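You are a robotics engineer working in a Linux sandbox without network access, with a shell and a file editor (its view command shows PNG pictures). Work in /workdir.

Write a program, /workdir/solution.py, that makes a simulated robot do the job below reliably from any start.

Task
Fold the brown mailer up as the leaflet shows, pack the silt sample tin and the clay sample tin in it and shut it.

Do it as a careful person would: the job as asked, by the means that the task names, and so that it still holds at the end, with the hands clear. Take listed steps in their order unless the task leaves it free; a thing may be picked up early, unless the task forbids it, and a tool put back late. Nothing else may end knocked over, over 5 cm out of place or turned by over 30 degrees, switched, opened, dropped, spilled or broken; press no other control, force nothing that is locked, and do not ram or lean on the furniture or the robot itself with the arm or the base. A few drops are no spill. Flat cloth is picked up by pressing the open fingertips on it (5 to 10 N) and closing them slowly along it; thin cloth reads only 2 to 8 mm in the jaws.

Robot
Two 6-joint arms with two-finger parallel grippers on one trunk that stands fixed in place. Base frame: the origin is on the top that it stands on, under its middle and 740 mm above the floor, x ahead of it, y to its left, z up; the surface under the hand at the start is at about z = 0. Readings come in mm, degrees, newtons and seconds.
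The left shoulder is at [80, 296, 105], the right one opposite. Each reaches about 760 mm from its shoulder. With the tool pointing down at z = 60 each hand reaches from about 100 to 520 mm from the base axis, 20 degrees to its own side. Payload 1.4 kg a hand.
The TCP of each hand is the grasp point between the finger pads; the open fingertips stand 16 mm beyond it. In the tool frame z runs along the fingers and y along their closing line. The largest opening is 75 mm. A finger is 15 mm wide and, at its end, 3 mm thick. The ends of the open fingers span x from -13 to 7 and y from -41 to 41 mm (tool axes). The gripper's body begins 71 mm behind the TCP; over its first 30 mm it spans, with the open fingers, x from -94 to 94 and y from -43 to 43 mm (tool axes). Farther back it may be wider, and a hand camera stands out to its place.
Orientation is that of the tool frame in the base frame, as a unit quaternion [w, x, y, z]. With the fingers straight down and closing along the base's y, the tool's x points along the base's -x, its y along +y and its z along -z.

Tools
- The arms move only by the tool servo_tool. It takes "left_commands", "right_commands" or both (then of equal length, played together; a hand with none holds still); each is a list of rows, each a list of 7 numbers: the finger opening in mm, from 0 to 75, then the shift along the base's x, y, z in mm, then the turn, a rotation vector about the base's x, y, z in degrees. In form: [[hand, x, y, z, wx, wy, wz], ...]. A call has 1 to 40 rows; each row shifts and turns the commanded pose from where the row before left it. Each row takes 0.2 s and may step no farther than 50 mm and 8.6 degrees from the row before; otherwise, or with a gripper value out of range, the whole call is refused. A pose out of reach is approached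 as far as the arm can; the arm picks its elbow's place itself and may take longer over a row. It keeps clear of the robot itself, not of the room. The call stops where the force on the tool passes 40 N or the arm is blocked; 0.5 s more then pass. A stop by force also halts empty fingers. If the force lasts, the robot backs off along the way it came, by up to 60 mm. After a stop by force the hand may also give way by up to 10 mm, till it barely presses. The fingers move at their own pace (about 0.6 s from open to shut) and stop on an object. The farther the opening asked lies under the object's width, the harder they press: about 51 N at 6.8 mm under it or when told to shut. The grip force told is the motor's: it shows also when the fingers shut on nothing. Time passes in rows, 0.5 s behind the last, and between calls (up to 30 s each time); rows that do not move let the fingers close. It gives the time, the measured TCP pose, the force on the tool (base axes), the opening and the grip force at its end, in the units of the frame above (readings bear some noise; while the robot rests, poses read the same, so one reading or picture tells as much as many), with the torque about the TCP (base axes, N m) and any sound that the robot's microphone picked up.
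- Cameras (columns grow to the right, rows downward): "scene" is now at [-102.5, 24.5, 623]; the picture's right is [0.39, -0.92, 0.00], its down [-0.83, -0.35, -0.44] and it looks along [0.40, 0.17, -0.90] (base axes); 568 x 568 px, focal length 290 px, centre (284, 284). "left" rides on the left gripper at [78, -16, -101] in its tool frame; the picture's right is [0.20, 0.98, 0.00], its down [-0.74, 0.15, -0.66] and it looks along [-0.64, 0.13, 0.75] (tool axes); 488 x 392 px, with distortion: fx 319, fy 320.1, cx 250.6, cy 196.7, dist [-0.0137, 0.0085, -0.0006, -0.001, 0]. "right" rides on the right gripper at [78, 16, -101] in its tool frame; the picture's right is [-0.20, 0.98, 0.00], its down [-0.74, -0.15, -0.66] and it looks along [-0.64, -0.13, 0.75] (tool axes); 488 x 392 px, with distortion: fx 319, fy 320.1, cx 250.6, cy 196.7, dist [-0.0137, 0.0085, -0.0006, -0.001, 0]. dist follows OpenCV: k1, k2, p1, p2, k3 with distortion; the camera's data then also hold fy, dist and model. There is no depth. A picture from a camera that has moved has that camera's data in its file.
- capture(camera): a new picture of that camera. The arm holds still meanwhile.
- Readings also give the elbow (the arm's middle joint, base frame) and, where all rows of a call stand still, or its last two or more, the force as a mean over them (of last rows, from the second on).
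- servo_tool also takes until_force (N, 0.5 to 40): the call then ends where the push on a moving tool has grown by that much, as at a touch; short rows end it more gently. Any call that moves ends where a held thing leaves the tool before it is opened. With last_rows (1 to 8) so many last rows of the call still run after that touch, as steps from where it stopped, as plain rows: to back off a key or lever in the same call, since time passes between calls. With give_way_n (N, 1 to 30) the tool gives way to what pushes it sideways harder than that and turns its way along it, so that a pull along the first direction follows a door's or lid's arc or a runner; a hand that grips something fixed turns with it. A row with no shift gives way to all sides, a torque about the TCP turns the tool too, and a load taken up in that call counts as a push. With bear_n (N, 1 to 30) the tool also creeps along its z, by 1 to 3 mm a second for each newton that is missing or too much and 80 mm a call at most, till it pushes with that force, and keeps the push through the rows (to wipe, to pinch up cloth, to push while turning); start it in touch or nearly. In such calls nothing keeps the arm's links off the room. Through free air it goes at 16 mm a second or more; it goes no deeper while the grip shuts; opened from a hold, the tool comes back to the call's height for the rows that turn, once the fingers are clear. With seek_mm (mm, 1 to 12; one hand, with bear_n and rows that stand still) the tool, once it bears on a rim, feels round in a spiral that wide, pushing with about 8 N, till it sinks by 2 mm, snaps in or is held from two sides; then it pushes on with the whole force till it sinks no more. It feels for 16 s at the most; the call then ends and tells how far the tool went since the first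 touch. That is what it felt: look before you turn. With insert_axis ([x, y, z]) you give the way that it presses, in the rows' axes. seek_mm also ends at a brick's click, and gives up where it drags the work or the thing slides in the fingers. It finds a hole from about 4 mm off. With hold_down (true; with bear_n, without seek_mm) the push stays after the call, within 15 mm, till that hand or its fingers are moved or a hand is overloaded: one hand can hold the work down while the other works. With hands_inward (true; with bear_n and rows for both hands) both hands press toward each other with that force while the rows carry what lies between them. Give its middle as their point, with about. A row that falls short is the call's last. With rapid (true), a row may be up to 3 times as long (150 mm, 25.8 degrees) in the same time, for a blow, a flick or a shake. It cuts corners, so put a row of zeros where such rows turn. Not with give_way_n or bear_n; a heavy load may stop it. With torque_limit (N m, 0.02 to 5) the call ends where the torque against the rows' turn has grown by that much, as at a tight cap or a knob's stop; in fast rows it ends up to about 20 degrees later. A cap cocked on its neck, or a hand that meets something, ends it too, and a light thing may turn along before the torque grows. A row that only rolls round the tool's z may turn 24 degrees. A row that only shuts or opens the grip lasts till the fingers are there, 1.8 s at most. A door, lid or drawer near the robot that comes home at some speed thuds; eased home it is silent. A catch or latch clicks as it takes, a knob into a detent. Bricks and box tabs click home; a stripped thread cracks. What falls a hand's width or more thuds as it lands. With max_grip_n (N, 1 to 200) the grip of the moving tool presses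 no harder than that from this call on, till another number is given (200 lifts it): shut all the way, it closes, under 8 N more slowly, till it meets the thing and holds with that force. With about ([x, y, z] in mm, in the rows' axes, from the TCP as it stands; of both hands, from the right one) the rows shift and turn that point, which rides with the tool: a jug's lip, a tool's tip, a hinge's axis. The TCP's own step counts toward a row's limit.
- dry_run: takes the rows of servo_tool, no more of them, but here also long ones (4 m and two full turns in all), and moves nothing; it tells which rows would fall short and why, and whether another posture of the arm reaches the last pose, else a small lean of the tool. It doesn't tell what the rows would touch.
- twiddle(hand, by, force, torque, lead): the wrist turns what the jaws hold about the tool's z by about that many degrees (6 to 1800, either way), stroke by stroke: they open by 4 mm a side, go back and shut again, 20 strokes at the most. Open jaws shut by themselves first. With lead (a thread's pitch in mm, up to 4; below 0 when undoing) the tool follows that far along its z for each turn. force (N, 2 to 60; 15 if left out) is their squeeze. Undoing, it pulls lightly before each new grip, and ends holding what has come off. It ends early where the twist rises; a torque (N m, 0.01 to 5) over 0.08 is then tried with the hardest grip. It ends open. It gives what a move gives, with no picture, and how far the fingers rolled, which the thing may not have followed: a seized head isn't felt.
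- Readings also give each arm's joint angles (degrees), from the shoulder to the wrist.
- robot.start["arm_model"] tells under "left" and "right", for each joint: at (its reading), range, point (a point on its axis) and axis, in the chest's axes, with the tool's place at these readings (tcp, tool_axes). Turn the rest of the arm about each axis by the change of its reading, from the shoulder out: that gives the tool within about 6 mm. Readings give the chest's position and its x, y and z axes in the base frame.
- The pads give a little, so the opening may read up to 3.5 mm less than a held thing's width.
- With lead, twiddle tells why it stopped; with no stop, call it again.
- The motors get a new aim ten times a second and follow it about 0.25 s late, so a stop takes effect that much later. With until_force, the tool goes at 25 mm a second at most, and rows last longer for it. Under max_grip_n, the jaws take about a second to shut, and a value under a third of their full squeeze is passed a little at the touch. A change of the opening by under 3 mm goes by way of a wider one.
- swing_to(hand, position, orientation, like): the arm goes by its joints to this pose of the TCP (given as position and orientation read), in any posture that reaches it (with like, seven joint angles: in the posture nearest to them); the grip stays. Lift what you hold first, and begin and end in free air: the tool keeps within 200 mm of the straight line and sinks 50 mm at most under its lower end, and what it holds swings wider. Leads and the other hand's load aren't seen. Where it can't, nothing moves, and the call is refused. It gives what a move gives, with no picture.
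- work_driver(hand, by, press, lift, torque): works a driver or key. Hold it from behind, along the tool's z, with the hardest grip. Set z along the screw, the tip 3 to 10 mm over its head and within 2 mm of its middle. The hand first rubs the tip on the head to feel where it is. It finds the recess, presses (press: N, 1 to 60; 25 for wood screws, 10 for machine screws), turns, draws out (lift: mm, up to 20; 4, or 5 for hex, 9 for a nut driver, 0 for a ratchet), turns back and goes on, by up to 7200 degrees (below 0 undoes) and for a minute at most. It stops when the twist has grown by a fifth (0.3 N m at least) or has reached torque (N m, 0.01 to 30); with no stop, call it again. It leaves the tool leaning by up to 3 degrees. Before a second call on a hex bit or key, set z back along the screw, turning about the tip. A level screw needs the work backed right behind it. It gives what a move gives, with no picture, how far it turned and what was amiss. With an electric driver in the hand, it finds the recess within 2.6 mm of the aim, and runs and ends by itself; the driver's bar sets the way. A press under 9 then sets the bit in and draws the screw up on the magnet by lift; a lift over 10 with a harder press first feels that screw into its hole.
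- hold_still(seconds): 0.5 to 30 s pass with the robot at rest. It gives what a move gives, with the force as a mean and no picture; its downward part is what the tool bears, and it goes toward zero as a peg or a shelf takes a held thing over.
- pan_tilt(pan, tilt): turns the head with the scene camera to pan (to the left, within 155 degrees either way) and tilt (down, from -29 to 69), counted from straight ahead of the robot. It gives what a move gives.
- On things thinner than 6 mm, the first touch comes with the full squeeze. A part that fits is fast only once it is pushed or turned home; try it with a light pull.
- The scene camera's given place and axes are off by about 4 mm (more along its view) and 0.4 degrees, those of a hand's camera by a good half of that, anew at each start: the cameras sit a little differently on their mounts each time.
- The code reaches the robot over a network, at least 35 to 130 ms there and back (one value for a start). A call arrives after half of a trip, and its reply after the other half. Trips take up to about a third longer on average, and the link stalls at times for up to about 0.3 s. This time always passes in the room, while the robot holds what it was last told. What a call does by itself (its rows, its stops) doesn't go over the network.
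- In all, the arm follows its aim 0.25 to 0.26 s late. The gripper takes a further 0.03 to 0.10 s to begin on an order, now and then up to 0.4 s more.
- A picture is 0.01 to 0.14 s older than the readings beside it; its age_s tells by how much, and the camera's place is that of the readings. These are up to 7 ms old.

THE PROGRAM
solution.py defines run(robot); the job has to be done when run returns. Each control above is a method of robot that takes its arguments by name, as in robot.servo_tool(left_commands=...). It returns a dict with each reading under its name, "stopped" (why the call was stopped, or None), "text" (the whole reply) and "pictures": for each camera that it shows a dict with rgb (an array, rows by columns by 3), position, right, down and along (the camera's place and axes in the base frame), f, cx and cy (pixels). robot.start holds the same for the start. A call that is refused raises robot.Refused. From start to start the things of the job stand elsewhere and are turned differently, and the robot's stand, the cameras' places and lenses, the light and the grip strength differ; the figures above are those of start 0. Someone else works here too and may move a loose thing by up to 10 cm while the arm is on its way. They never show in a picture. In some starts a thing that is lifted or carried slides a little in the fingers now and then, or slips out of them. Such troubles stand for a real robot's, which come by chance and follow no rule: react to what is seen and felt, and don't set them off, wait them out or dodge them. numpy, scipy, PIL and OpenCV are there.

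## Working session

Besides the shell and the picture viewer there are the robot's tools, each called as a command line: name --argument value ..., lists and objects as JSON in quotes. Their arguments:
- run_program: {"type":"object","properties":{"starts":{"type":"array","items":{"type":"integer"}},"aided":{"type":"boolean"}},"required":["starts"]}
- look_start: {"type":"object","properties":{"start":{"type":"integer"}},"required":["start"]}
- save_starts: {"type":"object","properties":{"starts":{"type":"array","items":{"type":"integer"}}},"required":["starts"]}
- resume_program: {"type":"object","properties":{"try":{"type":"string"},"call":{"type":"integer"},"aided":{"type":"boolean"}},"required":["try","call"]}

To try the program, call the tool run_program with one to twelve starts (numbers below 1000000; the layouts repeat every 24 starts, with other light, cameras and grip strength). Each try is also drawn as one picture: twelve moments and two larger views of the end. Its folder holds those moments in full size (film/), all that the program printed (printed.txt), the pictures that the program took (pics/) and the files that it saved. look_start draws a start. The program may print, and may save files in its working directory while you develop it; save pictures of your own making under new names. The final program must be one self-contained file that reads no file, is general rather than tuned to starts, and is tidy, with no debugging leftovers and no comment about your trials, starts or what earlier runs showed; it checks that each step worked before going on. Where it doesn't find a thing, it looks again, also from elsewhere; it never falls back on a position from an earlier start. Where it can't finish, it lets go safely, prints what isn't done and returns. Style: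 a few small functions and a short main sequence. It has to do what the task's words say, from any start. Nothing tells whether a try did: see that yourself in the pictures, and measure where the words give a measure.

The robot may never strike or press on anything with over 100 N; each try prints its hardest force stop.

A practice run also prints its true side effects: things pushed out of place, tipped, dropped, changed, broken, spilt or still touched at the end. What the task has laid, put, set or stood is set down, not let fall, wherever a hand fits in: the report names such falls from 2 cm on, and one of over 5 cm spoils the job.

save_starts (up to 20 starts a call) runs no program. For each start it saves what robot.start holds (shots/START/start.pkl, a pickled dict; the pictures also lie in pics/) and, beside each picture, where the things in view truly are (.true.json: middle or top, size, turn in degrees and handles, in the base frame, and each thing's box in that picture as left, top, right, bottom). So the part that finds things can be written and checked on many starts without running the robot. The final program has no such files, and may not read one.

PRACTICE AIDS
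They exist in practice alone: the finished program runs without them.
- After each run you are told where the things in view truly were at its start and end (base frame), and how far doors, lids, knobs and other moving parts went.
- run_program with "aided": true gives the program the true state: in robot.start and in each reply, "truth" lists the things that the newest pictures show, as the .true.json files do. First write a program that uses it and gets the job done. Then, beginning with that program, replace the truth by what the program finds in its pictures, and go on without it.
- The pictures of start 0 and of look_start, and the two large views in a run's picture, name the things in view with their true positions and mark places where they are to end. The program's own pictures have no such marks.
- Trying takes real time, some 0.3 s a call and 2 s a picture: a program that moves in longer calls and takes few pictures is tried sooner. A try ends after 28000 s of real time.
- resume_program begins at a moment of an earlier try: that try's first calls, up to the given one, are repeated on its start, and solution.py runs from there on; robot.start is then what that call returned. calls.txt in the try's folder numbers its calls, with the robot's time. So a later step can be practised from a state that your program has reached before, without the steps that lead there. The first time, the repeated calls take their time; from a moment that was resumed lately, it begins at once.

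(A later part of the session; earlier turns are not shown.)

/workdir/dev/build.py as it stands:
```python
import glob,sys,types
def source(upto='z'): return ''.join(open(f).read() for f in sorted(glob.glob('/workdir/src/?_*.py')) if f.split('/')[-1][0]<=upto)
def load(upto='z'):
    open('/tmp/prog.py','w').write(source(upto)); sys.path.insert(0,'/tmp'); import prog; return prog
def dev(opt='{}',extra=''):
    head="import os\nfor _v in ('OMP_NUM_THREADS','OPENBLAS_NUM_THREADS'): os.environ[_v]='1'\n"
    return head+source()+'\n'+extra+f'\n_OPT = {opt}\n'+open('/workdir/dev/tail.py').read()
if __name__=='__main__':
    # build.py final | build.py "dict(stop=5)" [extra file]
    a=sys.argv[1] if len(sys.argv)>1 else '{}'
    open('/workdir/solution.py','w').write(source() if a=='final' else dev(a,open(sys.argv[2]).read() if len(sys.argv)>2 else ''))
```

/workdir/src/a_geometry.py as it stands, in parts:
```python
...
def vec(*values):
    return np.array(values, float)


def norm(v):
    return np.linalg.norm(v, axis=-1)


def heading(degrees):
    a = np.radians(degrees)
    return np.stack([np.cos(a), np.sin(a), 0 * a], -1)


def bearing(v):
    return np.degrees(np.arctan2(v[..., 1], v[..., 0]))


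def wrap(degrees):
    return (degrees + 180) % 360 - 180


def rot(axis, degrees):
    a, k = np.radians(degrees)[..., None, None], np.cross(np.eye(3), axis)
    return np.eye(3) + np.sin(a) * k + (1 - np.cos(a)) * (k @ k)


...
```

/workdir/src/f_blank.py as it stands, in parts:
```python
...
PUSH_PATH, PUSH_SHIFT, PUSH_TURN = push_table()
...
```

```bash
cd /workdir/runs; for s in 18 0 14; do echo "#### $s"; sed -n '/== 3/,$p' 075_start$s/trace.txt | grep -v "learn_errors$" | cut -c1-230; done; echo; echo "#### 1"; sed -n '/== 2/,$p' 075_start1/trace.txt | cut -c1-200
```

```text
#### 18
83 == 3 laying the blank ready
86   look 0.98 err [ 4.3 -1.  -0.2]   push_blank<lay_blank
88   land r [-1.1 -0.   0.7]
91   look 1.00 err [ 4.4 -1.6 -0.3]   push_blank<lay_blank
91  push True 86 [180.   62.3] len 119 turn -26  @101,20,-86
93 == done 3 clock 128 cpu 11  @101,20,-86
93 == 4 learning the arms there
145  calibrate 31 ('left', array([-0.2, -1.9,  0.8, -4.1, -2. ,  1.1,  0.1,  0.1,  0.5,  0.8, -5.1, -0.9,  0.5,  1. , -0.7, -1.8,  1.8,  0.9, -0.1,  0.2,  0.3])) ('right', array([-0.9, -1.9,  1.1, -0.8, -2.1,  1.6,  0.2, -0.1,  0.
146 == done 4 clock 190 cpu 12  @101,20,-86
146 == 5 lifting the lid
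149   look 1.00 err [ 4.5 -1.9 -0.2]   approach<pin_down<lift_lid
151   land l [1.4 0.  0.6]
154   pin l [-20.9 167.8  -2.7] F[  5.6   1.6 -22.7] g0.0
157   look 1.00 err [ 4.9 -1.9  0.5]   approach<prise<lift_lid
160   look 1.00 err [ 4.9 -0.9  0.5]   approach<prise<lift_lid
162   land r [-1.1 -0.1  1.1]
164  stroke prise<lift_lid r [106.6 168.9  32.6] F[-9.2 -0.3 -4.1] g0.0 rwi=44 @108,13,-87
165  stroke lift_lid r [130.4 170.6  54. ] F[-0.6 -0.1  1.1] g0.0 rwi=18 @108,13,-87
169   look 1.00 err [ 4.3 -1.5  0.5]   approach<pin_down<lift_lid
171   land l [0.7 0.2 1.7]
172   pin l [-25.4  -3.1   3.7] F[  0.1   2.1 -16.7] g0.0
175   look 1.00 err [ 4.2 -1.4  0.4]   approach<lift_lid
180  stroke lift_lid r [145.2 110.7 114.2] F[ 0.7 -0.2  1.8] g0.0 back=44 rwi=32 @108,13,-87
184   look 1.00 err [ 4.5 -1.5  0.4] back 44  lift_lid
184 == done 5 clock 272 cpu 1 back=44 rwi=32 @108,13,-87
184 == 6 raising the front wall
187   look 0.99 err [ 4.4 -1.1  0.4] back 44  approach<slide_forward<raise_front
188  stroke slide_forward<raise_front l [ 9.6 98.6 44.4] F[-0.2  0.3  2. ] g0.0 back=39 rwi=32 @181,7,-77 tilt31
189   look 0.27 err [13.7  7.4 -5.4] back 44  slide_forward<raise_front
192   look 0.33 err [14.   7.1 -5.3] back -7  approach<pin_down<raise_front
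194   land l [-0.2 -0.5  2.5]
197   pin l [-42.8  25.7   2.2] F[ -0.3  -4.5 -22.3] g0.0
200   look 0.62 err [ 5.6 -2.4  0.2] back -7  approach<prise<raise_front
203   look 0.46 err [35.7 -4.5 -6. ] back -7  approach<prise<raise_front
206   look 0.82 err [ 5.2 -1.9  0.3] back -7  approach<prise<raise_front
209   look 0.44 err [34.9 -5.6 -5.7] back -7  approach<prise<raise_front
209 FAILED Trouble('the mailer is not seen to stay in one place') ['raise_front:1594', 'prise:1544', 'approach:943']
#### 0
72 == 3 laying the blank ready
75   look 0.96 err [-8.   1.4  0.1]   push_blank<lay_blank
77   land r [0.2 0.3 3.1]
80   look 0.96 err [-8.5  2.3  0.5]   push_blank<lay_blank
80  push True 89 [180.   62.3] len 20 turn -4  @134,155,-91
85   look 0.97 err [-8.6  1.7  0.6]   push_blank<lay_blank
87   land l [-0.3  0.1  0.8]
90   look 0.98 err [-8.2  1.7  0.3]   push_blank<lay_blank
90  push True 287 [-215.   32.] len 155 turn -16  @138,87,-93
93   look 0.98 err [-8.3  1.8  0.4]   push_blank<lay_blank
96   land l [ 0.2 -0.6 -1.7]
99   look 0.99 err [-7.8  3.1 -0.2]   push_blank<lay_blank
99  push True 350 [-133.  169.] len 120 turn -25  @137,17,-109
102   look 0.99 err [-7.8  3.1 -0.2]   push_blank<lay_blank
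104   land l [ 0.7 -0.3  1.1]
107   look 1.00 err [-7.8  2.2 -0.3]   push_blank<lay_blank
107  push True 301 [-180.    62.3] len 90 turn 20  @108,6,-93
109 == done 3 clock 164 cpu 15  @108,6,-93
109 == 4 learning the arms there
161  calibrate 32 ('left', array([-0. ,  0.5,  0.6,  3.1, -1. , -0.8,  0.1,  0.1,  0.5,  1. , 12.2,  2.5, -1.1,  0.5, -2. ,  3.7,  1.8,  3.6,  0.2, -0.1, -0.3])) ('right', array([ 0.2, -1.6,  2.1,  1.4, -0.5,  0.4,  0.1, -0.1,  0.
162 == done 4 clock 221 cpu 15  @108,6,-93
162 == 5 lifting the lid
165   look 1.00 err [-8.4  2.1 -0.3]   approach<pin_down<lift_lid
167   land l [ 0.  -1.3  1.3]
170   pin l [-24.1 163.2  -3.1] F[  4.6   1.4 -21.7] g0.0
173   look 1.00 err [-8.3  2.7  0.4]   approach<prise<lift_lid
176   look 1.00 err [-8.3  2.5  0.4]   approach<prise<lift_lid
178   land r [-0.2 -0.6  2.3]
180  stroke prise<lift_lid r [107.9 169.4  34.7] F[-9.  -0.9 -5.3] g0.0 rwi=46 @112,1,-94
181  stroke lift_lid r [129.5 168.   55.6] F[-0.4 -0.1  0.2] g0.0 rwi=19 @112,1,-94
185   look 1.00 err [-8.4  2.2  0.5]   approach<pin_down<lift_lid
187   land l [-0.2 -0.9  1.7]
189   pin l [-28.6  -3.5   2.8] F[ -0.5   1.4 -16.4] g0.0
192   look 1.00 err [-8.2  2.3  0.4]   approach<lift_lid
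197  stroke lift_lid r [141.8 110.2 113. ] F[11.   1.7 16.6] g0.0 back=45 rwi=32 @112,2,-94
201   look 1.00 err [-8.1  1.8  0.3] back 46  lift_lid
201 == done 5 clock 307 cpu 1 back=45 rwi=32 @112,2,-94
201 == 6 raising the front wall
204   look 0.99 err [-8.1  2.1  0.3] back 48  approach<slide_forward<raise_front
205  stroke slide_forward<raise_front l [  7.9 108.   43.8] F[-0.5 -0.5  2.7] g0.0 back=41 rwi=32 @182,-11,-86 tilt42
206   look 0.18 err [ 6.  13.7 -7.9] back 47  slide_forward<raise_front
209   look 0.21 err [ 5.8 15.9 -7.3] back -20  approach<pin_down<raise_front
211   land l [ 0.2 -0.9  1.4]
214   pin l [-44.9  22.1   1.3] F[ -0.1  -4.8 -23.6] g0.0
217   look 0.88 err [ 8.9 -8.5 -0.6] back -20  approach<prise<raise_front
220   look 0.56 err [10.  -9.2 -1.9] back -20  approach<prise<raise_front
221    ! land<prise<raise_front ["right hand out of reach, approached as far as the arm can: row 2 (row 2: the arm would meet the robot's body; short by 7.0 mm and 0.0 degrees)"]
221 FAILED Trouble('an arm fell short') ['raise_front:1594', 'prise:1545', '_g:1820', 'land:728', 'follow:706', 'play:691']
#### 14
72 == 3 laying the blank ready
75   look 0.98 err [-3.2  1.7  0.3]   push_blank<lay_blank
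77   land l [0.3 0.8 0.3]
80   look 0.98 err [-2.4  2.1 -0.2]   push_blank<lay_blank
80  push True 278 [-215.   32.] len 120 turn 8  @133,34,-107
83   look 0.98 err [-2.4  2.  -0.1]   push_blank<lay_blank
85   land l [-0.8  0.2  0.3]
88   look 1.00 err [-2.5  2.2  0.6]   push_blank<lay_blank
88  push True 309 [-180.    62.3] len 89 turn 19  @103,17,-91
90 == done 3 clock 128 cpu 12  @103,17,-91
90 == 4 learning the arms there
142  calibrate 32 ('left', array([-0.2, -0.2,  0.1,  0.8, -1.3,  4.9,  0.1,  0.1,  0.5,  0.8,  5.2,  5. , -0. , -0.1, -1. , -1.3,  0.3,  4.5,  0. , -0. , -0. ])) ('right', array([ 0.3, -0.1,  1.4,  1.8,  1.6, -0.1,  0.1, -0. ,  0.
143 == done 4 clock 184 cpu 14  @103,17,-91
143 == 5 lifting the lid
146   look 1.00 err [-3.5  1.4  0.7]   approach<pin_down<lift_lid
151   land l [ 0.1 -1.   0.6]
153   pin l [-19.7 165.1  -4.4] F[  4.3   1.5 -21.5] g0.0
156   look 1.00 err [-3.1  1.2 -0.3]   approach<prise<lift_lid
159   look 1.00 err [-3.1  1.3 -0.3]   approach<prise<lift_lid
161   land r [0.2 0.4 3.5]
163  stroke prise<lift_lid r [109.6 167.4  34.6] F[-9.5  0.8  2.3] g0.0 rwi=42 @110,5,-90
164  stroke lift_lid r [130.9 167.9  54.4] F[1.6 0.3 4.9] g0.0 rwi=17 @110,5,-90
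168   look 0.99 err [-2.6  0.8 -0.3]   approach<pin_down<lift_lid
170   land l [ 0.7 -0.5  1.6]
173   pin l [-29.2  -4.2   0.5] F[ -0.3   1.9 -15.5] g0.0
176   look 1.00 err [-2.6  0.8 -0.4]   approach<lift_lid
181  stroke lift_lid r [145.  112.4 117. ] F[ 2.3 -0.6  1. ] g0.0 back=44 rwi=30 @110,5,-91
185   look 1.00 err [-2.4  0.7  0.6] back 46  lift_lid
185 == done 5 clock 272 cpu 1 back=44 rwi=30 @110,5,-91
185 == 6 raising the front wall
188   look 1.00 err [-2.5  0.9  0.6] back 47  approach<slide_forward<raise_front
189  stroke slide_forward<raise_front l [  8.3 103.5  42.5] F[-1.2 -0.8  5.2] g0.0 back=41 rwi=30 @190,15,-105 tilt42
190   look 0.15 err [20.5 -9.9  5. ] back 47  slide_forward<raise_front
193   look 0.19 err [10.4 -7.7  8.5] back 81  approach<pin_down<raise_front
196   look 0.19 err [10.1 -6.7  8.7] back 83  approach<pin_down<raise_front
198   land l [-0.4  0.   1.8]
200   pin l [-44.5  23.2   1.5] F[ -0.7  -4.4 -21.5] g0.0
203   look 0.97 err [-2.8  0.6  0.1] back 51  approach<prise<raise_front
206   look 1.00 err [-2.9  0.4  0.1] back 50  approach<prise<raise_front
207    ! land<prise<raise_front ["right hand out of reach, approached as far as the arm can: row 2 (row 2: the arm would meet the robot's body; short by 10.0 mm and 0.0 degrees)"]
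207 FAILED Trouble('an arm fell short') ['raise_front:1594', 'prise:1545', '_g:1820', 'land:728', 'follow:706', 'play:691']

#### 1
61 == 2 moving the tins aside
64   tin blue (array([ 185.9, -174.9,    0. ]), np.True_) [187.0, -176.0, 12.0] pick_up<set_aside<clear_table
67  pick_up blue ('right', 45.2)
72 == done 2 clock 85 cpu 0  @149,128,117
72 == 3 laying the blank ready
75   look 0.93 err [-2.4  1.2  0.5]   push_blank<lay_blank
77   land l [ 0.4 -0.5 -1. ]
80   look 0.92 err [-2.4  1.2  0.1]   push_blank<lay_blank
80  push True 215 [  68.  -121.5] len 155 turn 15  @40,42,127
83   look 0.93 err [-2.   0.7  0.1]   push_blank<lay_blank
85   land l [-1.   0.9  0.4]
88   look 0.92 err [-2.   0.3 -0.1]   push_blank<lay_blank
88  push True 4 [215. -32.] len 65 turn -7  @65,2,124
93   look 0.94 err [-2.4  1.2 -0.1]   push_blank<lay_blank
95   land r [-0.5  0.3  2.8]
98   look 0.97 err [-3.2  1.3  0.3]   push_blank<lay_blank
98  push True 293 [-180.    62.3] len 90 turn 19  @85,34,139
103   look 0.95 err [-3.1  1.1  0.3]   push_blank<lay_blank
105   land l [-0.6  0.7  0.3]
108   look 0.94 err [-2.8  1.3  0.5]   push_blank<lay_blank
108  push True 309 [-180.    62.3] len 89 turn 19  @85,67,156
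111   look 0.94 err [-2.6  1.2  0.5]   push_blank<lay_blank
113   land l [-0.9  1.1  0.7]
116   look 0.94 err [-3.3  1.2  0.6]   push_blank<lay_blank
116  push True 291 [-180.    62.3] len 45 turn 10  @87,81,164
121   look 0.93 err [-2.6  1.1  0.6]   push_blank<lay_blank
123   land r [0.4 0.7 5.9]
127   look 0.93 err [-2.3  1.5 -0.3]   push_blank<lay_blank
127  push True 127 [133. 169.] len 154 turn 34  @120,83,-175
132   look 0.91 err [-4.4  1.1 -0.4]   push_blank<lay_blank
134   land l [-1.1  0.2 -1.2]
137   look 0.92 err [-2.7  1.5  0.4]   push_blank<lay_blank
137  push True 135 [133. 169.] len 154 turn 32  @181,93,-149
142   look 0.98 err [-0.9  1.6  0.1]   push_blank<lay_blank
144   land l [-1.2  1.5 -0.9]
147   look 0.95 err [-1.1  1.2 -0.2]   push_blank<lay_blank
147  push True 196 [  68.  -121.5] len 65 turn 13  @187,56,-142
152   look 0.95 err [-0.   2.6 -0.3]   push_blank<lay_blank
154   land l [-0.5  1.2  0.5]
157   look 0.98 err [-0.   2.5 -0.4]   push_blank<lay_blank
157  push True 88 [180.   62.3] len 12 turn -3  @187,56,-142
160   look 0.96 err [-2.2  1.1 -0.2]   push_blank<lay_blank
162   land l [-1.8  1.  -0.6]
165   look 0.94 err [-2.7  1.  -0.4]   push_blank<lay_blank
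165  push True 411 [ -68.  -121.5] len 45 turn -4  @207,31,-147
168   look 0.96 err [-0.2  2.3 -0.7]   push_blank<lay_blank
171   land l [-1.4  1.  -1.3]
174   look 0.98 err [-0.   2.2 -0.6]   push_blank<lay_blank
174  push True 88 [180.   62.3] len 12 turn -3  @207,31,-147
177   look 0.91 err [-4.   0.7 -0.5]   push_blank<lay_blank
179   land l [-0.8 -0.1 -1.7]
182   look 0.90 err [ 0.1  1.9 -0. ]   push_blank<lay_blank
182  push True 75 [180.   62.3] len 45 turn -10  @208,41,-153
182 FAILED Trouble('no way is found to slide the blank into place') ['lay_blank:1322', 'plan_push:1283']
```

```bash
cd /workdir/dev; cat /tmp/lastdefs.py; grep -n "^def " exp.py design.py | cut -c1-140 | awk -F: '{print $3}' | tr '\n' ' '; echo; grep -il "drag" ../runs/*/solution.py | sed 's/.*runs.//;s/.solution.py//' | tr '\n' ' '
```

```text
import ast,sys
src=open('/workdir/dev/design.py').read(); t=ast.parse(src)
d={}
for n in t.body:
    if isinstance(n,ast.FunctionDef): d[n.name]=ast.get_source_segment(src,n)
if len(sys.argv)==1: print({k:len(v) for k,v in d.items()})
for k in sys.argv[1:]: print(d[k])
def ori(cam_az,lean=0,side=0) def touch(x,h,p,R,g=0,F=4,z0=9) def aim(az,lean,roll) def floor(x,h,p,R,g=0,z0=6) def settle(x,h,p,R,g=0,n=3,tol=.5,F=None) def pin(x,h,p,R,N=14,z=3,via=35) def chain(o,t,ov) def mock(x) def land(x,pts,z=0,deep=4.5,g=0) def hover(x,pts,z=50) def drag(x,goal,pts,N=5) def pin2(x,h,p,R,N=14,z=3) def choose(x,paths,leans=(0,12),fixed=None) def drag2(x,goal,pts,N=5) def ray(az,lean,roll) def choose2(x,cands) def drag3(x,goal,pts,deep=7,lean=22) def drag4(x,goal,pts,N=8,lean=10,step=5,ahead=20) def place(h,w,pos) def margins(pos,ways,A0,leaf=395) def score(M) def brief(M,lim=25) def scan(f,top=4,**P) def D(a) def flip(name,c,az,L,roll,side=0,end=25,N=11) def run_way(x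,h,ws,dz=0,split=True,**kw) def reach(x,ws) def up(x,hs=H,z=45) def push(x,h,e,n,dist,lean=18,deep=4) def slide(x,h,p,to,N=10,lean=15) def do_flip(x,h,ws,hold=8,split=True) def do_pin(x,h,w,N=16,F=None) def hi(w,z=45) def angles_now(x) def transit_margin(x,h,Q,g) def reach(x,ws) def do_pin(x,h,w,N=20,F=(0,0,0)) def over(name,c,az,L,roll,t0,side=0,l0=12,l1=25,r=.7,N=6,end=140) def backway(u,roll,l0,l1,side=0,N=7,r=100) def lidpt(u,r,t,off=4) def lidn(t) def wingway(roll,lean,az1,lean1,az0=0,r=114) def rearway(az,l0,l1,side,N=6,roll=180,u=88,r=110,s=1) def padoff(R,d,g) def rearway(l0,l1,s1,N=5,roll=-90,u=92,r=112,s=1,g=50,az1=24,u1=100) def rearway2(az,l0,l1,side,t0=8,N=4,roll=180,u=90,r=110,s=1) def rearway2(az,l0,l1,side,N=4,roll=180,u=98,r=118,s=1,h0=6) def lidway(roll,l0,l1,az0,az1,r=85,u=62,t0=46) def lidway(az,l0,l1,s0,s1,roll=180,u=83,t0=46,r=100,h=14) def prise(name,c,az,L,roll,N,g=0,l0=1,k=.35,side=0,ts=(8,14,20,25,30,35,40,45,50,55),T=3) def earway(name,roll,az,l0,l1,r=33,z=30,wall=80,end=140,F=3) def earpt(name,t,wall,q=33,z=28,o=4.5) def ear(name,ts,O0,O1,wall=80,F=(2,3),q=33,z=28,res=None,out=(0,0,50)) def rollway(s,v,l,c,side=(0,0),g=42,t0=20,l0=None) def mir(w) def O(a,l,c) def lift(x,h,z=90) def carry(x,h,goal,u=30) def grab(x,h,goal,u=-35,N=15,l=30) def rollway(v=-10,l=38,l0=10,s0=35,s1=20,g=42) def tilt(x,h,p,R,dz,a,N=0) def rollway(v=-10,l=38,l0=12,s0=32,s1=15,g=42) def grab(x,h,u=-35,l=30,z=28,off=8) def carry(x,h,p,R,goal,N=15) def let_go(x,h,g=40) def tumble(x,h,p,R,a,N=5) def rollway(v=-10,l=38,l0=15,s0=30,s1=15,g=42) def rollway(v=-10,l=38,l0=15,s0=30,s1=15,g=42) def ear(name,ts,O0,O1,wall=88,F=(2,3),q=36,z=22,res=None,into=(30,0,30),out=(0,0,50),gap=14) def lidway(az=5,l0=3,l1=5,s0=25,s1=18,roll=180,u=76,t0=44,h=14) def move_tin(x,h,c,to) def stroke(x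,h,ws,hold=10,k=3) def rollway(v=-10,l=38,l0=15,s0=30,s1=15,g=42) def opt(f,lo,hi_,n=150,m=300,seed=0,x0=None,top=3) def nudge(a=70,b=94,u=78,r=45) def margins(pos,ways,A0,leaf=395,near=None) def ear(name,ts,O0,O1,wall=87,F=(2,3),q=38,z=22,into=(30,0,30),out=(0,0,50),gap=14) def wingturn(es,L,roll,w=20,z=118,g=44,name='rlw') def turn(x,h,ws,hold=5,k=None) def S(h,ws) def SP(h,p) def oth(h) def rollway(v=-6,l=38,l0=15,s0=30,s1=15,g=42) def clickway() def click(x,h) def withdraw(x,h,d=70) def ears(x,h,wing=False) def side(x,h) def holder(u=-40,l=30) def wingfork(l=60,z=108,az=0,roll=180,g=70,gs=22) def flaproll(l=90,roll=0,az=0,end=120,q=24,u=54,t0=0) def flaproll(l=90,roll=0,end=108,back=10,q=24,u=54,t0=0) def pack(x,h,c,u) def wing(x,h) def wingfork(l=80,z=104,g=50,gs=12,r=31) def wing(x,h) def vz(a) def ridge(l) def shutway(c=0,u=0,tf=135,dF=26) def shut(x,h,**kw) def shutway(s0=35,s1=8,u=0,tf=135,dF=26) def wingfork(l=80,z=106,g=54,gs=12) def wing(x,h) def wingfork(**kw) def pack(x,h,c,u) def wing(x,h) def shut(x,h,**kw) def packway(u,c,l=0,v=-3) def pack(x,h,name) 
025_start18 026_start18 027_start18 
```

```bash
cd /workdir/dev; cat mont.py; ls ../runs/075_start14/pics | tail -12; ls ../runs/075_start1/pics | tail -22
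```

```text
import sys,glob
from PIL import Image,ImageDraw
def mont(files,out='/tmp/m.png',cols=3,scale=1.0,flip=True,crop=None):
    ims=[]
    for f in files:
        im=Image.open(f).convert('RGB')
        if flip and ('left' in f or 'right' in f): im=im.rotate(180)
        elif crop: im=im.crop(crop)
        im=im.resize((int(im.width*scale),int(im.height*scale)),Image.LANCZOS); ImageDraw.Draw(im).text((3,3),f.split('/')[-1],fill=(255,0,0)); ims.append(im)
    w=max(i.width for i in ims);h=max(i.height for i in ims); cols=min(cols,len(ims))
    M=Image.new('RGB',(w*cols,h*((len(ims)+cols-1)//cols)))
    for k,im in enumerate(ims): M.paste(im,(w*(k%cols),h*(k//cols)))
    M.save(out)
def last(): return sorted(glob.glob('/workdir/runs/*'),key=lambda s:int(s.split('/')[-1].split('_')[0]))[-1]
if __name__=='__main__':
    import argparse
    a=argparse.ArgumentParser(); a.add_argument('-r',default=None); a.add_argument('-c',type=int,default=3); a.add_argument('-s',type=float,default=1); a.add_argument('-p',default='*'); a.add_argument('-i',default=None); a.add_argument('-k',default=None); a.add_argument('-o',default='/tmp/m.png')
    a=a.parse_args(); d=glob.glob(f'/workdir/runs/{a.r}_*')[0] if a.r else last()
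    fs=[f for f in sorted(glob.glob(f'{d}/pics/{a.p}.png')) if '/000_' not in f]
    if a.i: fs=eval(f'fs[{a.i}]') if ':' in a.i else [fs[int(k)] for k in a.i.split(',')]
    print(d,len(fs)); mont(fs,a.o,a.c,a.s,crop=eval(a.k) if a.k else None)
213_scene.json
213_scene.png
216_scene.json
216_scene.png
219_scene.json
219_scene.png
226_scene.json
226_scene.png
229_scene.json
229_scene.png
231_scene.json
231_scene.png
163_scene.json
163_scene.png
168_scene.json
168_scene.png
173_scene.json
173_scene.png
178_scene.json
178_scene.png
181_scene.json
181_scene.png
186_scene.json
186_scene.png
189_scene.json
189_scene.png
195_scene.json
195_scene.png
198_scene.json
198_scene.png
203_scene.json
203_scene.png
204_scene.json
204_scene.png
```

```bash
cd /workdir/dev; python3 /tmp/lastdefs.py slide drag4 push do_pin; grep -l "slide(" ../runs/*/solution.py | tail -3; for r in $(ls -d ../runs/0[3-6]*); do grep -H "^ *slide(\|; *slide(" $r/solution.py | cut -c1-260; done | tail -5; cat ../runs/025_start18/printed.txt | head -30 | cut -c1-200;  cat ../runs/027_start18/printed.txt | head -30 | cut -c1-200
```

```text
def slide(x,h,p,to,N=10,lean=15):
    p=np.array([*p,3.]); d=x.R.T@(np.array([*to,0])-x.o); m=unit(d); az=np.degrees(np.arctan2(m[1],m[0]))
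    R=choose2(x,{h:[(abs(da)*.2,(da,roll),[(w,ray(az+da,lean,roll)) for w in (p,p+d,p+Z*45,p+d+Z*45)]) for da in (0,-30,30) for roll in range(0,360,30)]})[h][0][1]
    reach(x,{h:W(p+Z*45,R)}); z=land(x,{h:(p[:2],R)},3)[h]; p[2]=z; F=-Z*N+m*(N*.5+2)
    x.path(h,[(p,R,0,F),(p+d,R,0,F)],6); x.show(h); print('  wanted',p+d)
    up(x,[h]); x.b.snap('scene'); x.sync([*to,rv(x.R)[2]]); x.b.angles()
../runs/028_start18/solution.py
../runs/043_start18/solution.py
../runs/043_start18/solution.py:    slide(x,'left',(0,-10),(185,0),14)
choose (25.0, (0, 0, 60), (0, 0, 30))
4 land 2.3 l [-125.9   10.1    1.4] F [  2.5   3.5 -15. ]  bw=0 @149,2,2 -61 t0
4 land 5.0 r [125.3  19.6   4. ] F [  3.4   3.2 -16.7]  bw=0 @149,2,2 -61 t0
5  l [-97.9  26.5   1.8] F [  7.1   5.4 -17.6]  bw=0 @155,-19,2 -72 t0
5  r [150.7 -80.5   4.4] F [ 0.5 -1.7 -1.8]  bw=0 @155,-19,2 -72 t0
6  l [-84.6  31.6   2. ] F [  9.    4.1 -15.9]  bw=0 @162,-29,2 -74 t0
6  r [158.1 -89.4   4.1] F [-0.1 -0.6 -1.8]  bw=0 @162,-29,2 -74 t0
   @161,-30,2 -74 t0
   ! 10 None ["left hand out of reach, approached as far as the arm can: row 15 (row 15: the arm would meet the robot's body; short by 3.0 mm and 6.0 degrees)"]
Traceback (most recent call last):
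  File "/workdir/dev/lib.py", line 84, in run
    try: f(b)
         ~^^^
  File "solution.py", line 7, in main
    R=aim(180,25,90); hover(x,{'left':((-125,-10),R)}); pin2(x,'left',(-125,-10),R,16)
                      ~~~~~^^^^^^^^^^^^^^^^^^^^^^^^^^^
  File "/workdir/dev/exp.py", line 84, in hover
    x.b.play({h:x.b.jline(h,*x.cmd(h,[*p,z],R,0)) for h,(p,R) in pts.items()})
    ~~~~~~~~^^^^^^^^^^^^^^^^^^^^^^^^^^^^^^^^^^^^^^^^^^^^^^^^^^^^^^^^^^^^^^^^^^
  File "/workdir/dev/lib.py", line 54, in play
    if not kw.get('until_force'): raise RuntimeError('blocked')
                                  ^^^^^^^^^^^^^^^^^^^^^^^^^^^^^
RuntimeError: blocked
choose 25.0 (0, 60) (0, 90)
2.1999999999999993
4  l [-126.     9.9    3.3] F [ 1.7  0.4 13.8]  bw=0 @149,2,2 -61 t0
[ 1.  -1.3  8.9]
4  r [124.5  19.5   5.5] F [ 0.1 -1.   4.3]  bw=0 @149,2,2 -61 t0
[-1.2 -1.7 11.1]
7.799999999999999
5  l [-108.5   25.4    3.3] F [20.6 16.6 40.4]  bw=0 @143,-8,2 -72 t0
[-85.7  37.2   3. ] [-5.1  0.2 13.9]
5  r [125.5 -56.3   2.1] F [  7.4 -46.1  83.7]  bw=0 @143,-8,2 -72 t0
[137.8 -75.2   3. ] [5.1 2.3 8. ]
slip left [7.  3.1 0. ]
slip right [  1.8 -42.1  -3.4]
   @141,-14,2 -74 t0
cmd off [ -7.3  -0.2 -16.3]
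cmd off [  1.1   3.8 -19.4]Traceback (most recent call last):
  File "/tmp/lastdefs.py", line 7, in <module>
    for k in sys.argv[1:]: print(d[k])
                                 ~^^^
KeyError: 'drag4'
```

```bash
cd /workdir/runs; for r in 041 042 043 044 045; do echo "## $r"; sed -n '/^def main/,$p' ${r}_*/solution.py | cut -c1-260 | head -20; grep -v "^ *$" ${r}_*/printed.txt | cut -c1-170 | head -14; done
```

```text
## 041
def main(b):
    x=Ex(b); x.only=['tf','l','bw','rlw']; h='right'
    ws=rearway2(10,8,0,(15,28))[:11]
    x.path(h,[(x.tip(h)+[0,0,30],x.R.T@b.pose(h)[1],74)]); reach(x,{h:ws[0]})
    run_way(x,h,ws[1:],1); b.snap('scene'); b.call('hold_still',seconds=5)
    x.path(h,[(lidpt(88,115,80,8),ws[-1].R),(lidpt(135,125,80,8),ws[-1].R)]); x.show(h); b.snap('scene'); b.angles()
run=runner(main,('038_start18',45))
48  r [ 90.8 216.1   4.8] F [-1.3 -0.5 -1.7]  bw=3 l=8 rlw=0 tf=1 @96,6,2 -81 t0
49  r [ 89.1 200.8   4. ] F [-1.2 -2.9  0.1]  bw=3 l=8 rlw=-1 tf=1 @96,6,2 -81 t0
50 bw:16 r [ 88.5 197.   23.1] F [-0.1 -2.6  4. ]  bw=6 l=15 rlw=-1 tf=1 @96,6,2 -81 t0
51 bw:26 r [ 88.  187.2  47.5] F [ 0.2 -2.3  1.9]  bw=12 l=22 rlw=0 tf=1 @96,6,2 -81 t0
52 bw:35 r [ 88.4 175.9  67.1] F [ 1.7 -2.2  3.7]  bw=17 l=27 rlw=2 tf=1 @96,6,2 -82 t0
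53 bw:45 r [ 89.1 161.7  87.3] F [-0.2 -2.   0.7]  bw=24 l=30 rlw=3 tf=1 @96,6,2 -82 t0
54 bw:57 r [ 89.  145.9 102.4] F [-0.8 -2.4 -0.4]  bw=32 l=31 rlw=4 tf=1 @96,6,2 -82 t0
55 bw:70 r [ 88.7 118.4 110.4] F [-1.3 -3.4 -1.9]  bw=30 l=50 rlw=5 tf=1 @96,6,2 -82 t0
56 bw:85 r [ 87.8  80.7 113.8] F [-1.3 -3.4 -3. ]  bw=42 l=61 rlw=6 tf=1 @96,6,2 -82 t0
57 bw:95 r [ 85.1  54.6 112.8] F [-0.5 -2.8 -2.5]  bw=52 l=66 rlw=4 tf=1 @96,6,2 -82 t0
60  r [134.7  85.8 120.9] F [4.  0.5 7.3]  bw=23 l=34 rlw=1 @96,6,2 -82 t0
  bw=23 l=34 rlw=1 @96,6,2 -82 t0
## 042
def main(b):
    x=Ex(b); x.only=['tf','l','bw','rlw']; h='right'
    pin=W([-20,-5,3],aim(210,15,-45)); ws=rearway2(10,8,0,(12,25))[:11]
    reach(x,{h:ws[0],'left':hi(pin)}); do_pin(x,'left',pin,18,(0,2,0)); x.sync()
    z=land(x,{h:(ws[1].p[:2],ws[1].R)})[h]; run_way(x,h,ws[2:],z); b.snap('scene'); b.call('hold_still',seconds=10); x.show(h)
    x.path(h,[(lidpt(98,122,80,4),ws[-1].R),(lidpt(98,125,65,4),ws[-1].R),(lidpt(145,125,65,4),ws[-1].R)]); x.show(h); b.snap('scene'); b.angles()
run=runner(main,('034_start18',84))
88 land 3.3 l [-20.7  -4.8   2.5] F [  1.5   2.7 -12.5]  bw=-0 l=0 rlw=20 tf=14 @105,9,2 -81 t0
89 pin l [-21.6  -5.2   2.4] F [ -0.1   1.8 -15.6]  bw=0 l=0 rlw=20 tf=14 @105,9,2 -81 t0
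91 land 2.4 r [ 99.2 209.7   1.7] F [ -1.8  -3.1 -11.2]  bw=0 l=0 rlw=20 tf=14 @106,9,2 -81 t0
92  r [ 96.5 201.6   3.5] F [ 0.  -6.5 -2. ]  bw=0 l=0 rlw=20 tf=14 @106,9,2 -81 t0
93 bw:8 r [ 96.6 200.3  20.2] F [ 1.1 -5.   4. ]  bw=4 l=4 rlw=22 tf=14 @105,9,2 -81 t0
94 bw:18 r [ 96.6 194.2  44.5] F [ 0.6 -5.5  0.9]  bw=10 l=9 rlw=25 tf=14 @105,9,2 -81 t0
95 bw:30 r [ 96.7 180.5  70.2] F [ 0.4 -4.8  0.6]  bw=18 l=13 rlw=33 tf=14 @105,9,2 -81 t0
96 bw:42 r [ 97.8 161.9  94.1] F [-1.2 -4.2 -3. ]  bw=29 l=13 rlw=35 tf=14 @105,9,2 -81 t0
97 bw:55 r [ 97.6 139.7 113.2] F [-1.8 -4.1 -4.4]  bw=40 l=13 rlw=40 tf=14 @105,9,2 -81 t0
98 bw:70 r [ 99.  104.2 124.5] F [-2.3 -3.9 -7.7]  bw=54 l=12 rlw=46 tf=14 @105,9,2 -81 t0
99 bw:85 r [100.4  66.2 123.4] F [-4.3 -3.4 -9.5]  bw=71 l=9 rlw=47 tf=14 @105,9,2 -81 t0
100 bw:100 r [ 98.6  32.6 117.9] F [ -5.2  -3.  -10.5]  bw=87 l=9 rlw=50 tf=14 @105,9,2 -81 t0
102  r [ 98.5  32.2 117.7] F [-4.7 -2.8 -9.6]  bw=88 l=8 rlw=50 tf=14 @105,9,2 -81 t0
103  r [146.6 112.7 111.7] F [-2.3 -1.8 -6.8]  bw=46 l=1 rlw=27 tf=14 @105,9,2 -81 t0
## 043
def main(b):
    x=Ex(b); x.only=['tf','l','bw','rlw','low','lwt']; h='right'
    up(x,['left']); x.path(h,[(x.tip(h)+[50,0,0],x.R.T@b.pose(h)[1])],20)
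    slide(x,'left',(0,-10),(185,0),14)
    pin=W([-155,10,3],aim(180,20,90)); ws=lidway(5,3,5,25,18)
    reach(x,{h:ws[0],'left':hi(pin)}); do_pin(x,'left',pin,22,(0,2,0)); x.sync()
    run_way(x,h,ws[1:-4]); b.snap('scene')
    for k in range(2): b.call('hold_still',seconds=30); x.show(h)
    run_way(x,h,ws[-4:]); up(x,['left']); b.snap('scene'); b.angles()
run=runner(main,('042_start18',104))
(25.0, (0, 60))
109 land 3.9 l [ -0.8 -12.    3.4] F [  0.   -2.5 -10.7]  bw=46 low=0 lwt=-0 l=1 rlw=27 @105,9,2 -81 t0
110  l [27.3 72.1  3.3] F [  1.3   7.7 -13.7]  bw=42 low=0 lwt=-0 l=-0 rlw=27 @166,0,2 -79 t0
  wanted [21.4 67.6  3.9]
  bw=42 llw=22 rlw=27 @167,0,2 -79 t0
117 land 1.2 l [-154.2    7.2    0.3] F [  5.7  -1.4 -14.6]  bw=42 low=-0 lwt=-0 l=-0 rlw=27 tf=14 @167,0,2 -79 t0
120 pin l [-155.3    9.3   -0.8] F [ -0.1   3.  -21.4]  bw=42 low=-0 lwt=-1 l=-0 rlw=27 tf=14 @167,0,2 -79 t0
121  r [ 87.7 175.2  93.3] F [-1.1 -1.5 -5.1]  bw=42 low=-0 lwt=-1 l=-0 rlw=27 tf=14 @167,0,2 -79 t0
122 bw:46 r [ 86.7 163.2  92.7] F [-0.7 -1.8 -4.8]  bw=43 low=-0 lwt=-1 l=-0 rlw=27 tf=14 @167,0,2 -79 t0
123 bw:65 r [ 86.6 117.7 120.6] F [-0.4 -1.9 -2.9]  bw=62 low=0 lwt=-1 l=2 rlw=28 tf=14 @167,0,2 -79 t0
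124 bw:85 r [ 88.   66.6 134.2] F [-2.3 -3.1 -5.8]  bw=82 low=0 lwt=-1 l=4 rlw=28 tf=14 @167,0,3 -80 t1
125 bw:100 r [ 84.1  28.7 126.1] F [-3.  -3.7 -8.9]  bw=100 low=0 lwt=-1 l=5 rlw=28 tf=14 @167,0,2 -80 t0
126 bw:120 r [77.4 -7.7 97. ] F [-2.3 -2.  -6.4]  low=0 lwt=-1 l=5 rlw=28 tf=14 @167,0,2 -80 t0
127 bw:140 r [ 77.2 -32.   67.1] F [ -4.4  -2.6 -10.1]  low=-0 lwt=-1 l=14 rlw=28 @167,0,2 -80 t0
## 044
def main(b):
    x=Ex(b); x.only=['fw','bw','rfe','lfe']; h='right'
    up(x,['left']); x.path(h,[(x.tip(h)+[50,0,0],x.R.T@b.pose(h)[1])],20)
    R=aim(210,15,-30); reach(x,{'left':W([8,15,45],R)}); x.path('left',[([8,20,9],R),([8,56+97,9],R)],12); x.show('left')
    x.path('left',[([8,56+70,9],R),([8,56+60,45],R)],20); b.snap('scene'); x.sync([200,0,-85]); b.angles()
    pin=W([-40,15,3],aim(150,25,30)); ws=prise('fw',(-25,-54),-90,54.5,90,17,k=.15)
    reach(x,{'left':hi(pin),h:ws[0]}); do_pin(x,'left',pin,24,(0,-5,0)); x.sync()
    z=land(x,{h:(ws[1].p[:2],ws[1].R)})[h]; run_way(x,h,ws[2:],z); b.snap('scene')
    x.path(h,[(x.tip(h)+[0,-10,20],ws[0].R)]); b.snap('scene'); b.angles()
run=runner(main,('042_start18',104))
108  l [  7.8 152.2   9.3] F [ 0.1 -0.1 -1.9]  bw=43 fw=0 rfe=0 @195,31,15 -91 t15
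  bw=44 llw=22 l=1 rlw=27 @193,31,2 -91 t0
114 land 4.2 l [-38.9  14.4   3.5] F [  3.   -2.7 -12.9]  bw=44 fw=0 lfe=0 rfe=0 @193,31,2 -91 t0
117 pin l [-43.1  11.9  -1.1] F [  0.   -5.  -20.9]  bw=44 fw=0 lfe=0 rfe=0 @193,31,2 -91 t0
119 land -0.4 r [ -22.5 -117.6   -0.7] F [ 0.1  2.1 -4.9]  bw=44 fw=0 lfe=0 rfe=0 @193,31,2 -91 t0
120  r [ -23.3 -103.4   -0. ] F [-0.5 16.4 -2. ]  bw=44 fw=0 lfe=0 rfe=0 @193,31,2 -91 t0
121 fw:8 r [ -23.3 -102.7    6.8] F [-1.2 16.6  2.3]  bw=44 fw=7 lfe=0 rfe=0 @193,31,2 -91 t0
122 fw:14 r [ -23.3 -102.1   10.5] F [-1.6 16.3  3.8]  bw=44 fw=10 lfe=0 rfe=0 @193,31,2 -91 t0
123 fw:20 r [ -23.2 -100.9   16. ] F [-1.4 16.7  1.9]  bw=44 fw=16 lfe=0 rfe=0 @193,31,2 -91 t0
124 fw:25 r [-23.2 -99.7  19.1] F [-1.4 16.6  2.8]  bw=44 fw=20 lfe=0 rfe=0 @193,31,2 -91 t0
125 fw:30 r [-23.2 -98.4  23. ] F [-1.3 16.5  2.2]  bw=44 fw=24 lfe=0 rfe=0 @193,31,2 -90 t0
126 fw:35 r [-23.1 -96.4  26.8] F [-1.5 16.   1. ]  bw=44 fw=28 lfe=0 rfe=0 @193,31,2 -90 t0
127 fw:40 r [-23.  -94.3  30.7] F [-1.5 15.9 -0.8]  bw=44 fw=34 lfe=0 rfe=0 @193,31,2 -90 t0
128 fw:45 r [-29.2 -57.6  30.6] F [-1.   1.9  3.3]  bw=44 fw=11 lfe=0 rfe=0 @193,31,2 -90 t0
## 045
def main(b):
    x=Ex(b); x.only=['fw','bw']; h='right'
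    ws=over('fw',(-25,-54),-90,54.5,90,11,l0=5,l1=30,N=12)
    x.path(h,[(ws[0].p,ws[0].R)]); run_way(x,h,ws[1:-3]); b.snap('scene')
    for k in range(2): b.call('hold_still',seconds=30); x.show(h)
    run_way(x,h,ws[-3:]); b.snap('scene'); b.angles()
run=runner(main,('044_start18',133))
135  r [ -25.4 -122.1    2.4] F [-0.5  2.4 -1.9]  bw=44 fw=11 @193,31,2 -90 t0
136  r [ -23.8 -104.9    0.6] F [-0.7  7.2  3.3]  bw=44 fw=11 @193,31,2 -90 t0
137 fw:30.5 r [ -23.9 -100.2   13.8] F [-1.5 10.8  7.7]  bw=44 fw=25 @193,31,2 -90 t0
138 fw:50 r [-23.6 -94.4  24.3] F [-2.   9.1  6.4]  bw=44 fw=38 @193,31,2 -90 t0
139 fw:70 r [-23.8 -89.5  28.9] F [-1.6 10.9  3.8]  bw=44 fw=44 @193,31,2 -90 t0
140 fw:95 r [-23.1 -67.9  36.5] F [-1.4 11.2 -0.9]  bw=44 fw=70 @193,31,2 -90 t0
141 fw:120 r [-24.5 -50.3  30.3] F [-1.7 10.   0.8]  bw=44 fw=94 @193,31,2 -90 t0
142 fw:140 r [-24.5 -37.8  21.8] F [-1.4  8.9 -0.6]  bw=44 fw=126 @193,31,2 -90 t0
144  r [-24.1 -35.7  20.6] F [-1.6  6.7  2.6]  bw=44 fw=132 @193,30,2 -90 t0
145  r [-24.1 -35.4  20.4] F [-1.4  6.2  3.2]  bw=44 fw=133 @194,30,2 -90 t0
146 fw:120 r [-23.9 -46.2  28.9] F [-1.5  1.6  8.1]  bw=44 fw=106 @193,30,2 -90 t0
147 fw:95 r [-23.5 -58.2  41.8] F [-1.4 -0.1  8.2]  bw=44 fw=87 @193,30,2 -90 t0
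148 fw:80 r [-25.4 -66.1  68.5] F [-1.3  0.2  6.6]  bw=44 fw=79 @193,30,2 -90 t0
  bw=44 fw=79 rlw=27 tf=14 @193,30,2 -90 t0
```

```bash
cd /workdir/dev; cat > pushfit.py <<'E'
from off import *
import re
for f in sorted(sum([glob.glob(f'/workdir/runs/{r}_*/trace.txt') for r in sys.argv[1:]],[])):
    last=None; land=''
    for l in open(f):
        m=re.search(r'@(-?\d+),(-?\d+),(-?\d+)',l)
        if ' land ' in l: land=l.split('land')[1].strip()
        if not m: continue
        p=vec(*map(float,m.groups()))
        k=re.search(r'push True (\d+)',l)
        if k and last is not None:
            k=int(k[1]); R=rot(Z,last[2]); d=(np.r_[p[:2]-last[:2],0])@R; t=wrap(p[2]-last[2]); pt=PUSH_PATH[k,1]
            moved=d+rot(Z,t)@pt-pt; want=PUSH_PATH[k,-1]-pt; e=heading(bearing(want))
            print(f.split('/')[-2][:11].ljust(11),f'{k:3d}',PUSH_PATH[k,0,:2].round(),'slant',(k//8%3-1)*14,'pred',PUSH_SHIFT[k,-1,:2].round(),round(PUSH_TURN[k,-1]),'got',d[:2].round(),t,'| point along',round(norm(want)),round(moved@e),'across',round(np.cross(e,moved)[2]),land)
        last=p
E
python3 pushfit.py 074 075; cat scan.py; cat s1.py
```

```text
074_start14 278 [-215.   32.] slant 0 pred [121.   9.] 8 got [113.   7.] 7.0 | point along 120 112 across 1 l [ 0.8 -0.1  0.2]
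074_start14 309 [-180.   62.] slant 14 pred [ 29. -24.] 19 got [ 24. -24.] 16.0 | point along 89 77 across -2 l [ 0.5 -1.3  0.7]
075_start0   89 [180.  62.] slant 14 pred [-3. -6.] -4 got [-1. -2.] -2.0 | point along 20 8 across 0 r [0.2 0.3 3.1]
075_start0  287 [-215.   32.] slant 14 pred [122.  17.] -16 got [68.  5.] -2.0 | point along 155 67 across -20 l [-0.3  0.1  0.8]
075_start0  350 [-133.  169.] slant 0 pred [33. -7.] -25 got [70.  3.] -16.0 | point along 120 125 across 0 l [ 0.2 -0.6 -1.7]
075_start0  301 [-180.   62.] slant 0 pred [ 22. -25.] 20 got [ 20. -24.] 16.0 | point along 90 76 across 0 l [ 0.7 -0.3  1.1]
075_start1  215 [  68. -122.] slant 14 pred [-38. 133.] 15 got [-27. 136.] 10.0 | point along 155 150 across -3 l [ 0.4 -0.5 -1. ]
075_start1    4 [215. -32.] slant -14 pred [-59.  17.] -7 got [-47.   4.] -3.0 | point along 65 49 across 1 l [-1.   0.9  0.4]
075_start1  293 [-180.   62.] slant -14 pred [ 15. -26.] 19 got [ 15. -34.] 15.0 | point along 90 83 across 1 r [-0.5  0.3  2.8]
075_start1  309 [-180.   62.] slant 14 pred [ 29. -24.] 19 got [ 22. -25.] 17.0 | point along 89 81 across -6 l [-0.6  0.7  0.3]
075_start1  291 [-180.   62.] slant -14 pred [  6. -14.] 10 got [  4. -14.] 8.0 | point along 45 39 across -2 l [-0.9  1.1  0.7]
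075_start1  127 [133. 169.] slant -14 pred [-33.   6.] 34 got [-31. -11.] 21.0 | point along 154 102 across 9 r [0.4 0.7 5.9]
075_start1  135 [133. 169.] slant 0 pred [-41. -12.] 32 got [-62.  -5.] 26.0 | point along 154 152 across -5 l [-1.1  0.2 -1.2]
075_start1  196 [  68. -122.] slant -14 pred [16. 34.] 13 got [14. 35.] 7.0 | point along 65 51 across 5 l [-1.2  1.5 -0.9]
075_start1   88 [180.  62.] slant 14 pred [-1. -4.] -3 got [0. 0.] 0.0 | point along 12 0 across 0 l [-0.5  1.2  0.5]
075_start1  411 [ -68. -122.] slant -14 pred [ 8. 40.] -4 got [-0. 32.] -5.0 | point along 45 38 across 9 l [-1.8  1.  -0.6]
075_start1   88 [180.  62.] slant 14 pred [-1. -4.] -3 got [0. 0.] 0.0 | point along 12 0 across 0 l [-1.4  1.  -1.3]
075_start1   75 [180.  62.] slant -14 pred [-13. -13.] -10 got [-6. -8.] -6.0 | point along 45 27 across 3 l [-0.8 -0.1 -1.7]
075_start14 278 [-215.   32.] slant 0 pred [121.   9.] 8 got [114.   7.] 7.0 | point along 120 113 across 2 l [0.3 0.8 0.3]
075_start14 309 [-180.   62.] slant 14 pred [ 29. -24.] 19 got [ 25. -24.] 16.0 | point along 89 77 across -1 l [-0.8  0.2  0.3]
075_start18  86 [180.  62.] slant 0 pred [-31. -32.] -26 got [-39. -33.] -25.0 | point along 119 119 across -8 r [-1.1 -0.   0.7]
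import build,itertools; P=build.load(); from prog import *
np.set_printoptions(precision=0,suppress=True,linewidth=200)
def job_at(leafx=395):
    j=object.__new__(Job); r=j.rig=object.__new__(Rig); r.errors={h:np.zeros(21) for h in SIDE}; r.gap={h:0 for h in SIDE}; r.sent={h:tool_frame(h,PARK) for h in SIDE}
    j.tins={}; j.mailer=None; j.leaflet=Frame(vec(leafx,0,0),rot(Z,-90)) if leafx else None; j.random=np.random.default_rng(0); return j
def dense(ways,n=2):
    o=[ways[0]]
    for a,b in zip(ways,ways[1:]): o+=[Way(f.p,f.R,b.gap) for f,_ in between(Frame(a.tip,a.axes),Frame(b.tip,b.axes),0,40)]
    return o
def marg(j,pose,hand,ways,other=None):
    """self, other, table, leaf, joint"""
    j.mailer=Mailer(dict(zip(('x','y','yaw'),pose))); o=OTHER[hand]; j.rig.sent[o]=tool_frame(o,PARK)
    if other is not None: w=other.placed(j.mailer.frame); j.rig.sent[o]=tool_frame(o,j.rig.posture_for(o,w.tip,w.axes))
    W=[w.placed(j.mailer.frame) for w in ways]; q=j.rig.posture_for(hand,np.array([w.tip for w in W]),np.array([w.axes for w in W])); j.mailer=None
    g=j.gaps(hand,q,max(w.gap for w in ways))[1]; g[:,IS_FINGER,3]=99; g=g.min((0,1)); return np.r_[g[[0,1,3,4]],spare(q).min()]
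def box(c,d): return [np.add(c,np.multiply(d,k)) for k in itertools.product((-1,1),repeat=3)]
def worst(j,poses,*a): return np.min([marg(j,p,*a) for p in poses],0)
def pinw(tip,axes): return [Way(vec(*tip),axes),Way(vec(*tip)+Z*45,axes)]
if __name__=='__main__':
    j=job_at()
    pr=prise_ways(vec(77,168,0),0,43,-90,10,.35,50); pr+=[pr[0].moved(Z*45)]; ll=lid_lift_ways(); ll+=[ll[0].moved(Z*45)]
    for c in ((95,0,-90),(105,0,-90),(105,10,-84),(110,0,-90),(110,10,-84)):
        B=box(c,(10,15,5)); p1=pinw((-10,165,3),aim(-150,25,-90)); p2=pinw((-20,-5,3),aim(210,15,-45))
        print(c,'pin1',worst(j,B,'left',p1),'prise',worst(j,B,'right',pr,p1[0]),'pin2',worst(j,B,'left',p2),'lift',worst(j,B,'right',ll,p2[0]))
from scan import *
def cq(h,w,push=True):
    q=posture(h,w.tip-w.axes@TIP,w.axes)
    return q+np.degrees(Rig.tip_jacobian(h,q)@w.push/STIFFNESS) if push else q
def scanpin(name,B,ways,M,push,opts,cur):
    LQ=[]; res=[]; leaf=Frame(vec(395,0,0),rot(Z,-90))
    for p in B:
        f=Mailer(dict(zip(('x','y','yaw'),p))).frame; LQ.append((f,ball_centres('right',np.array([cq('right',w.placed(f),k) for w in ways for k in(0,1)]),0)))
    for o in [cur]+list(opts):
        u,v,az,lean,roll=o; w=Way(vec(u,v,3),aim(az,lean,roll),0,push); m=np.full(5,99.)
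        for f,R in LQ:
            a=w.placed(f); q=np.array([cq('left',a,0),cq('left',a),cq('left',a.moved(Z*45),0)]); c=ball_centres('left',q,0)
            m=np.minimum(m,[(body_gaps(c)-BALL_RADIUS)[:,BALL_LINK>0].min(),min((ball_gaps(R,c[k],BALL_RADIUS)-BALL_RADIUS).min() for k in(0,1)),(np.min([box_distance(M.panels[n].into(f.into(c[0])),PANELS[n][3].min(0),PANELS[n][3].max(0)+Z*3) for n in('back','lid','flap','left wing','left back ear','front','left front ear')if M[n] or M['back']>5 and 'front' not in n]+[c[0,:,0]*0+99],0)-BALL_RADIUS).min()+4,spare(q).min()*1.5,(leaflet_distance(leaf,c)-BALL_RADIUS).min()-8])
            if m.min()<0 and o!=cur: break
        res.append((m.min(),o,m))
    print(name,res[0][1:])
    for r in sorted(res,key=lambda r:-r[0])[:8]: print('  ',r[1:])
B=box((93,0,-90),(10,15,6))
scanpin('wing',B,prise_ways(vec(77,168,0),0,43,-90,10,.35,50)[::2],Mailer({}),(5,2,-22),itertools.product((-10,-30),(165,),(-180,-165,-150,-135,-120),(20,25,32),range(-120,121,30)),(-10,165,-150,25,-90))
scanpin('lift',B,lid_lift_ways()[::2],Mailer({'back':103}),(0,2,-18),itertools.product((-70,-50,-30),(-15,0),(180,195,210,225),(10,20),range(-120,1,15)),(-20,-5,210,15,-45))
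scanpin('front',box((193,5,-90),(10,25,7)),prise_ways(vec(-25,-54,0),-90,54.5,90,17,.15,40)[-1:]+front_ways(11)[5:-3:2],Mailer({'back':50,'front':140}),(0,-5,-24),itertools.product((-40,-50),(15,28),(105,120,135,150,165),(25,32,40),range(-120,121,30)),(-40,15,150,25,30))
```

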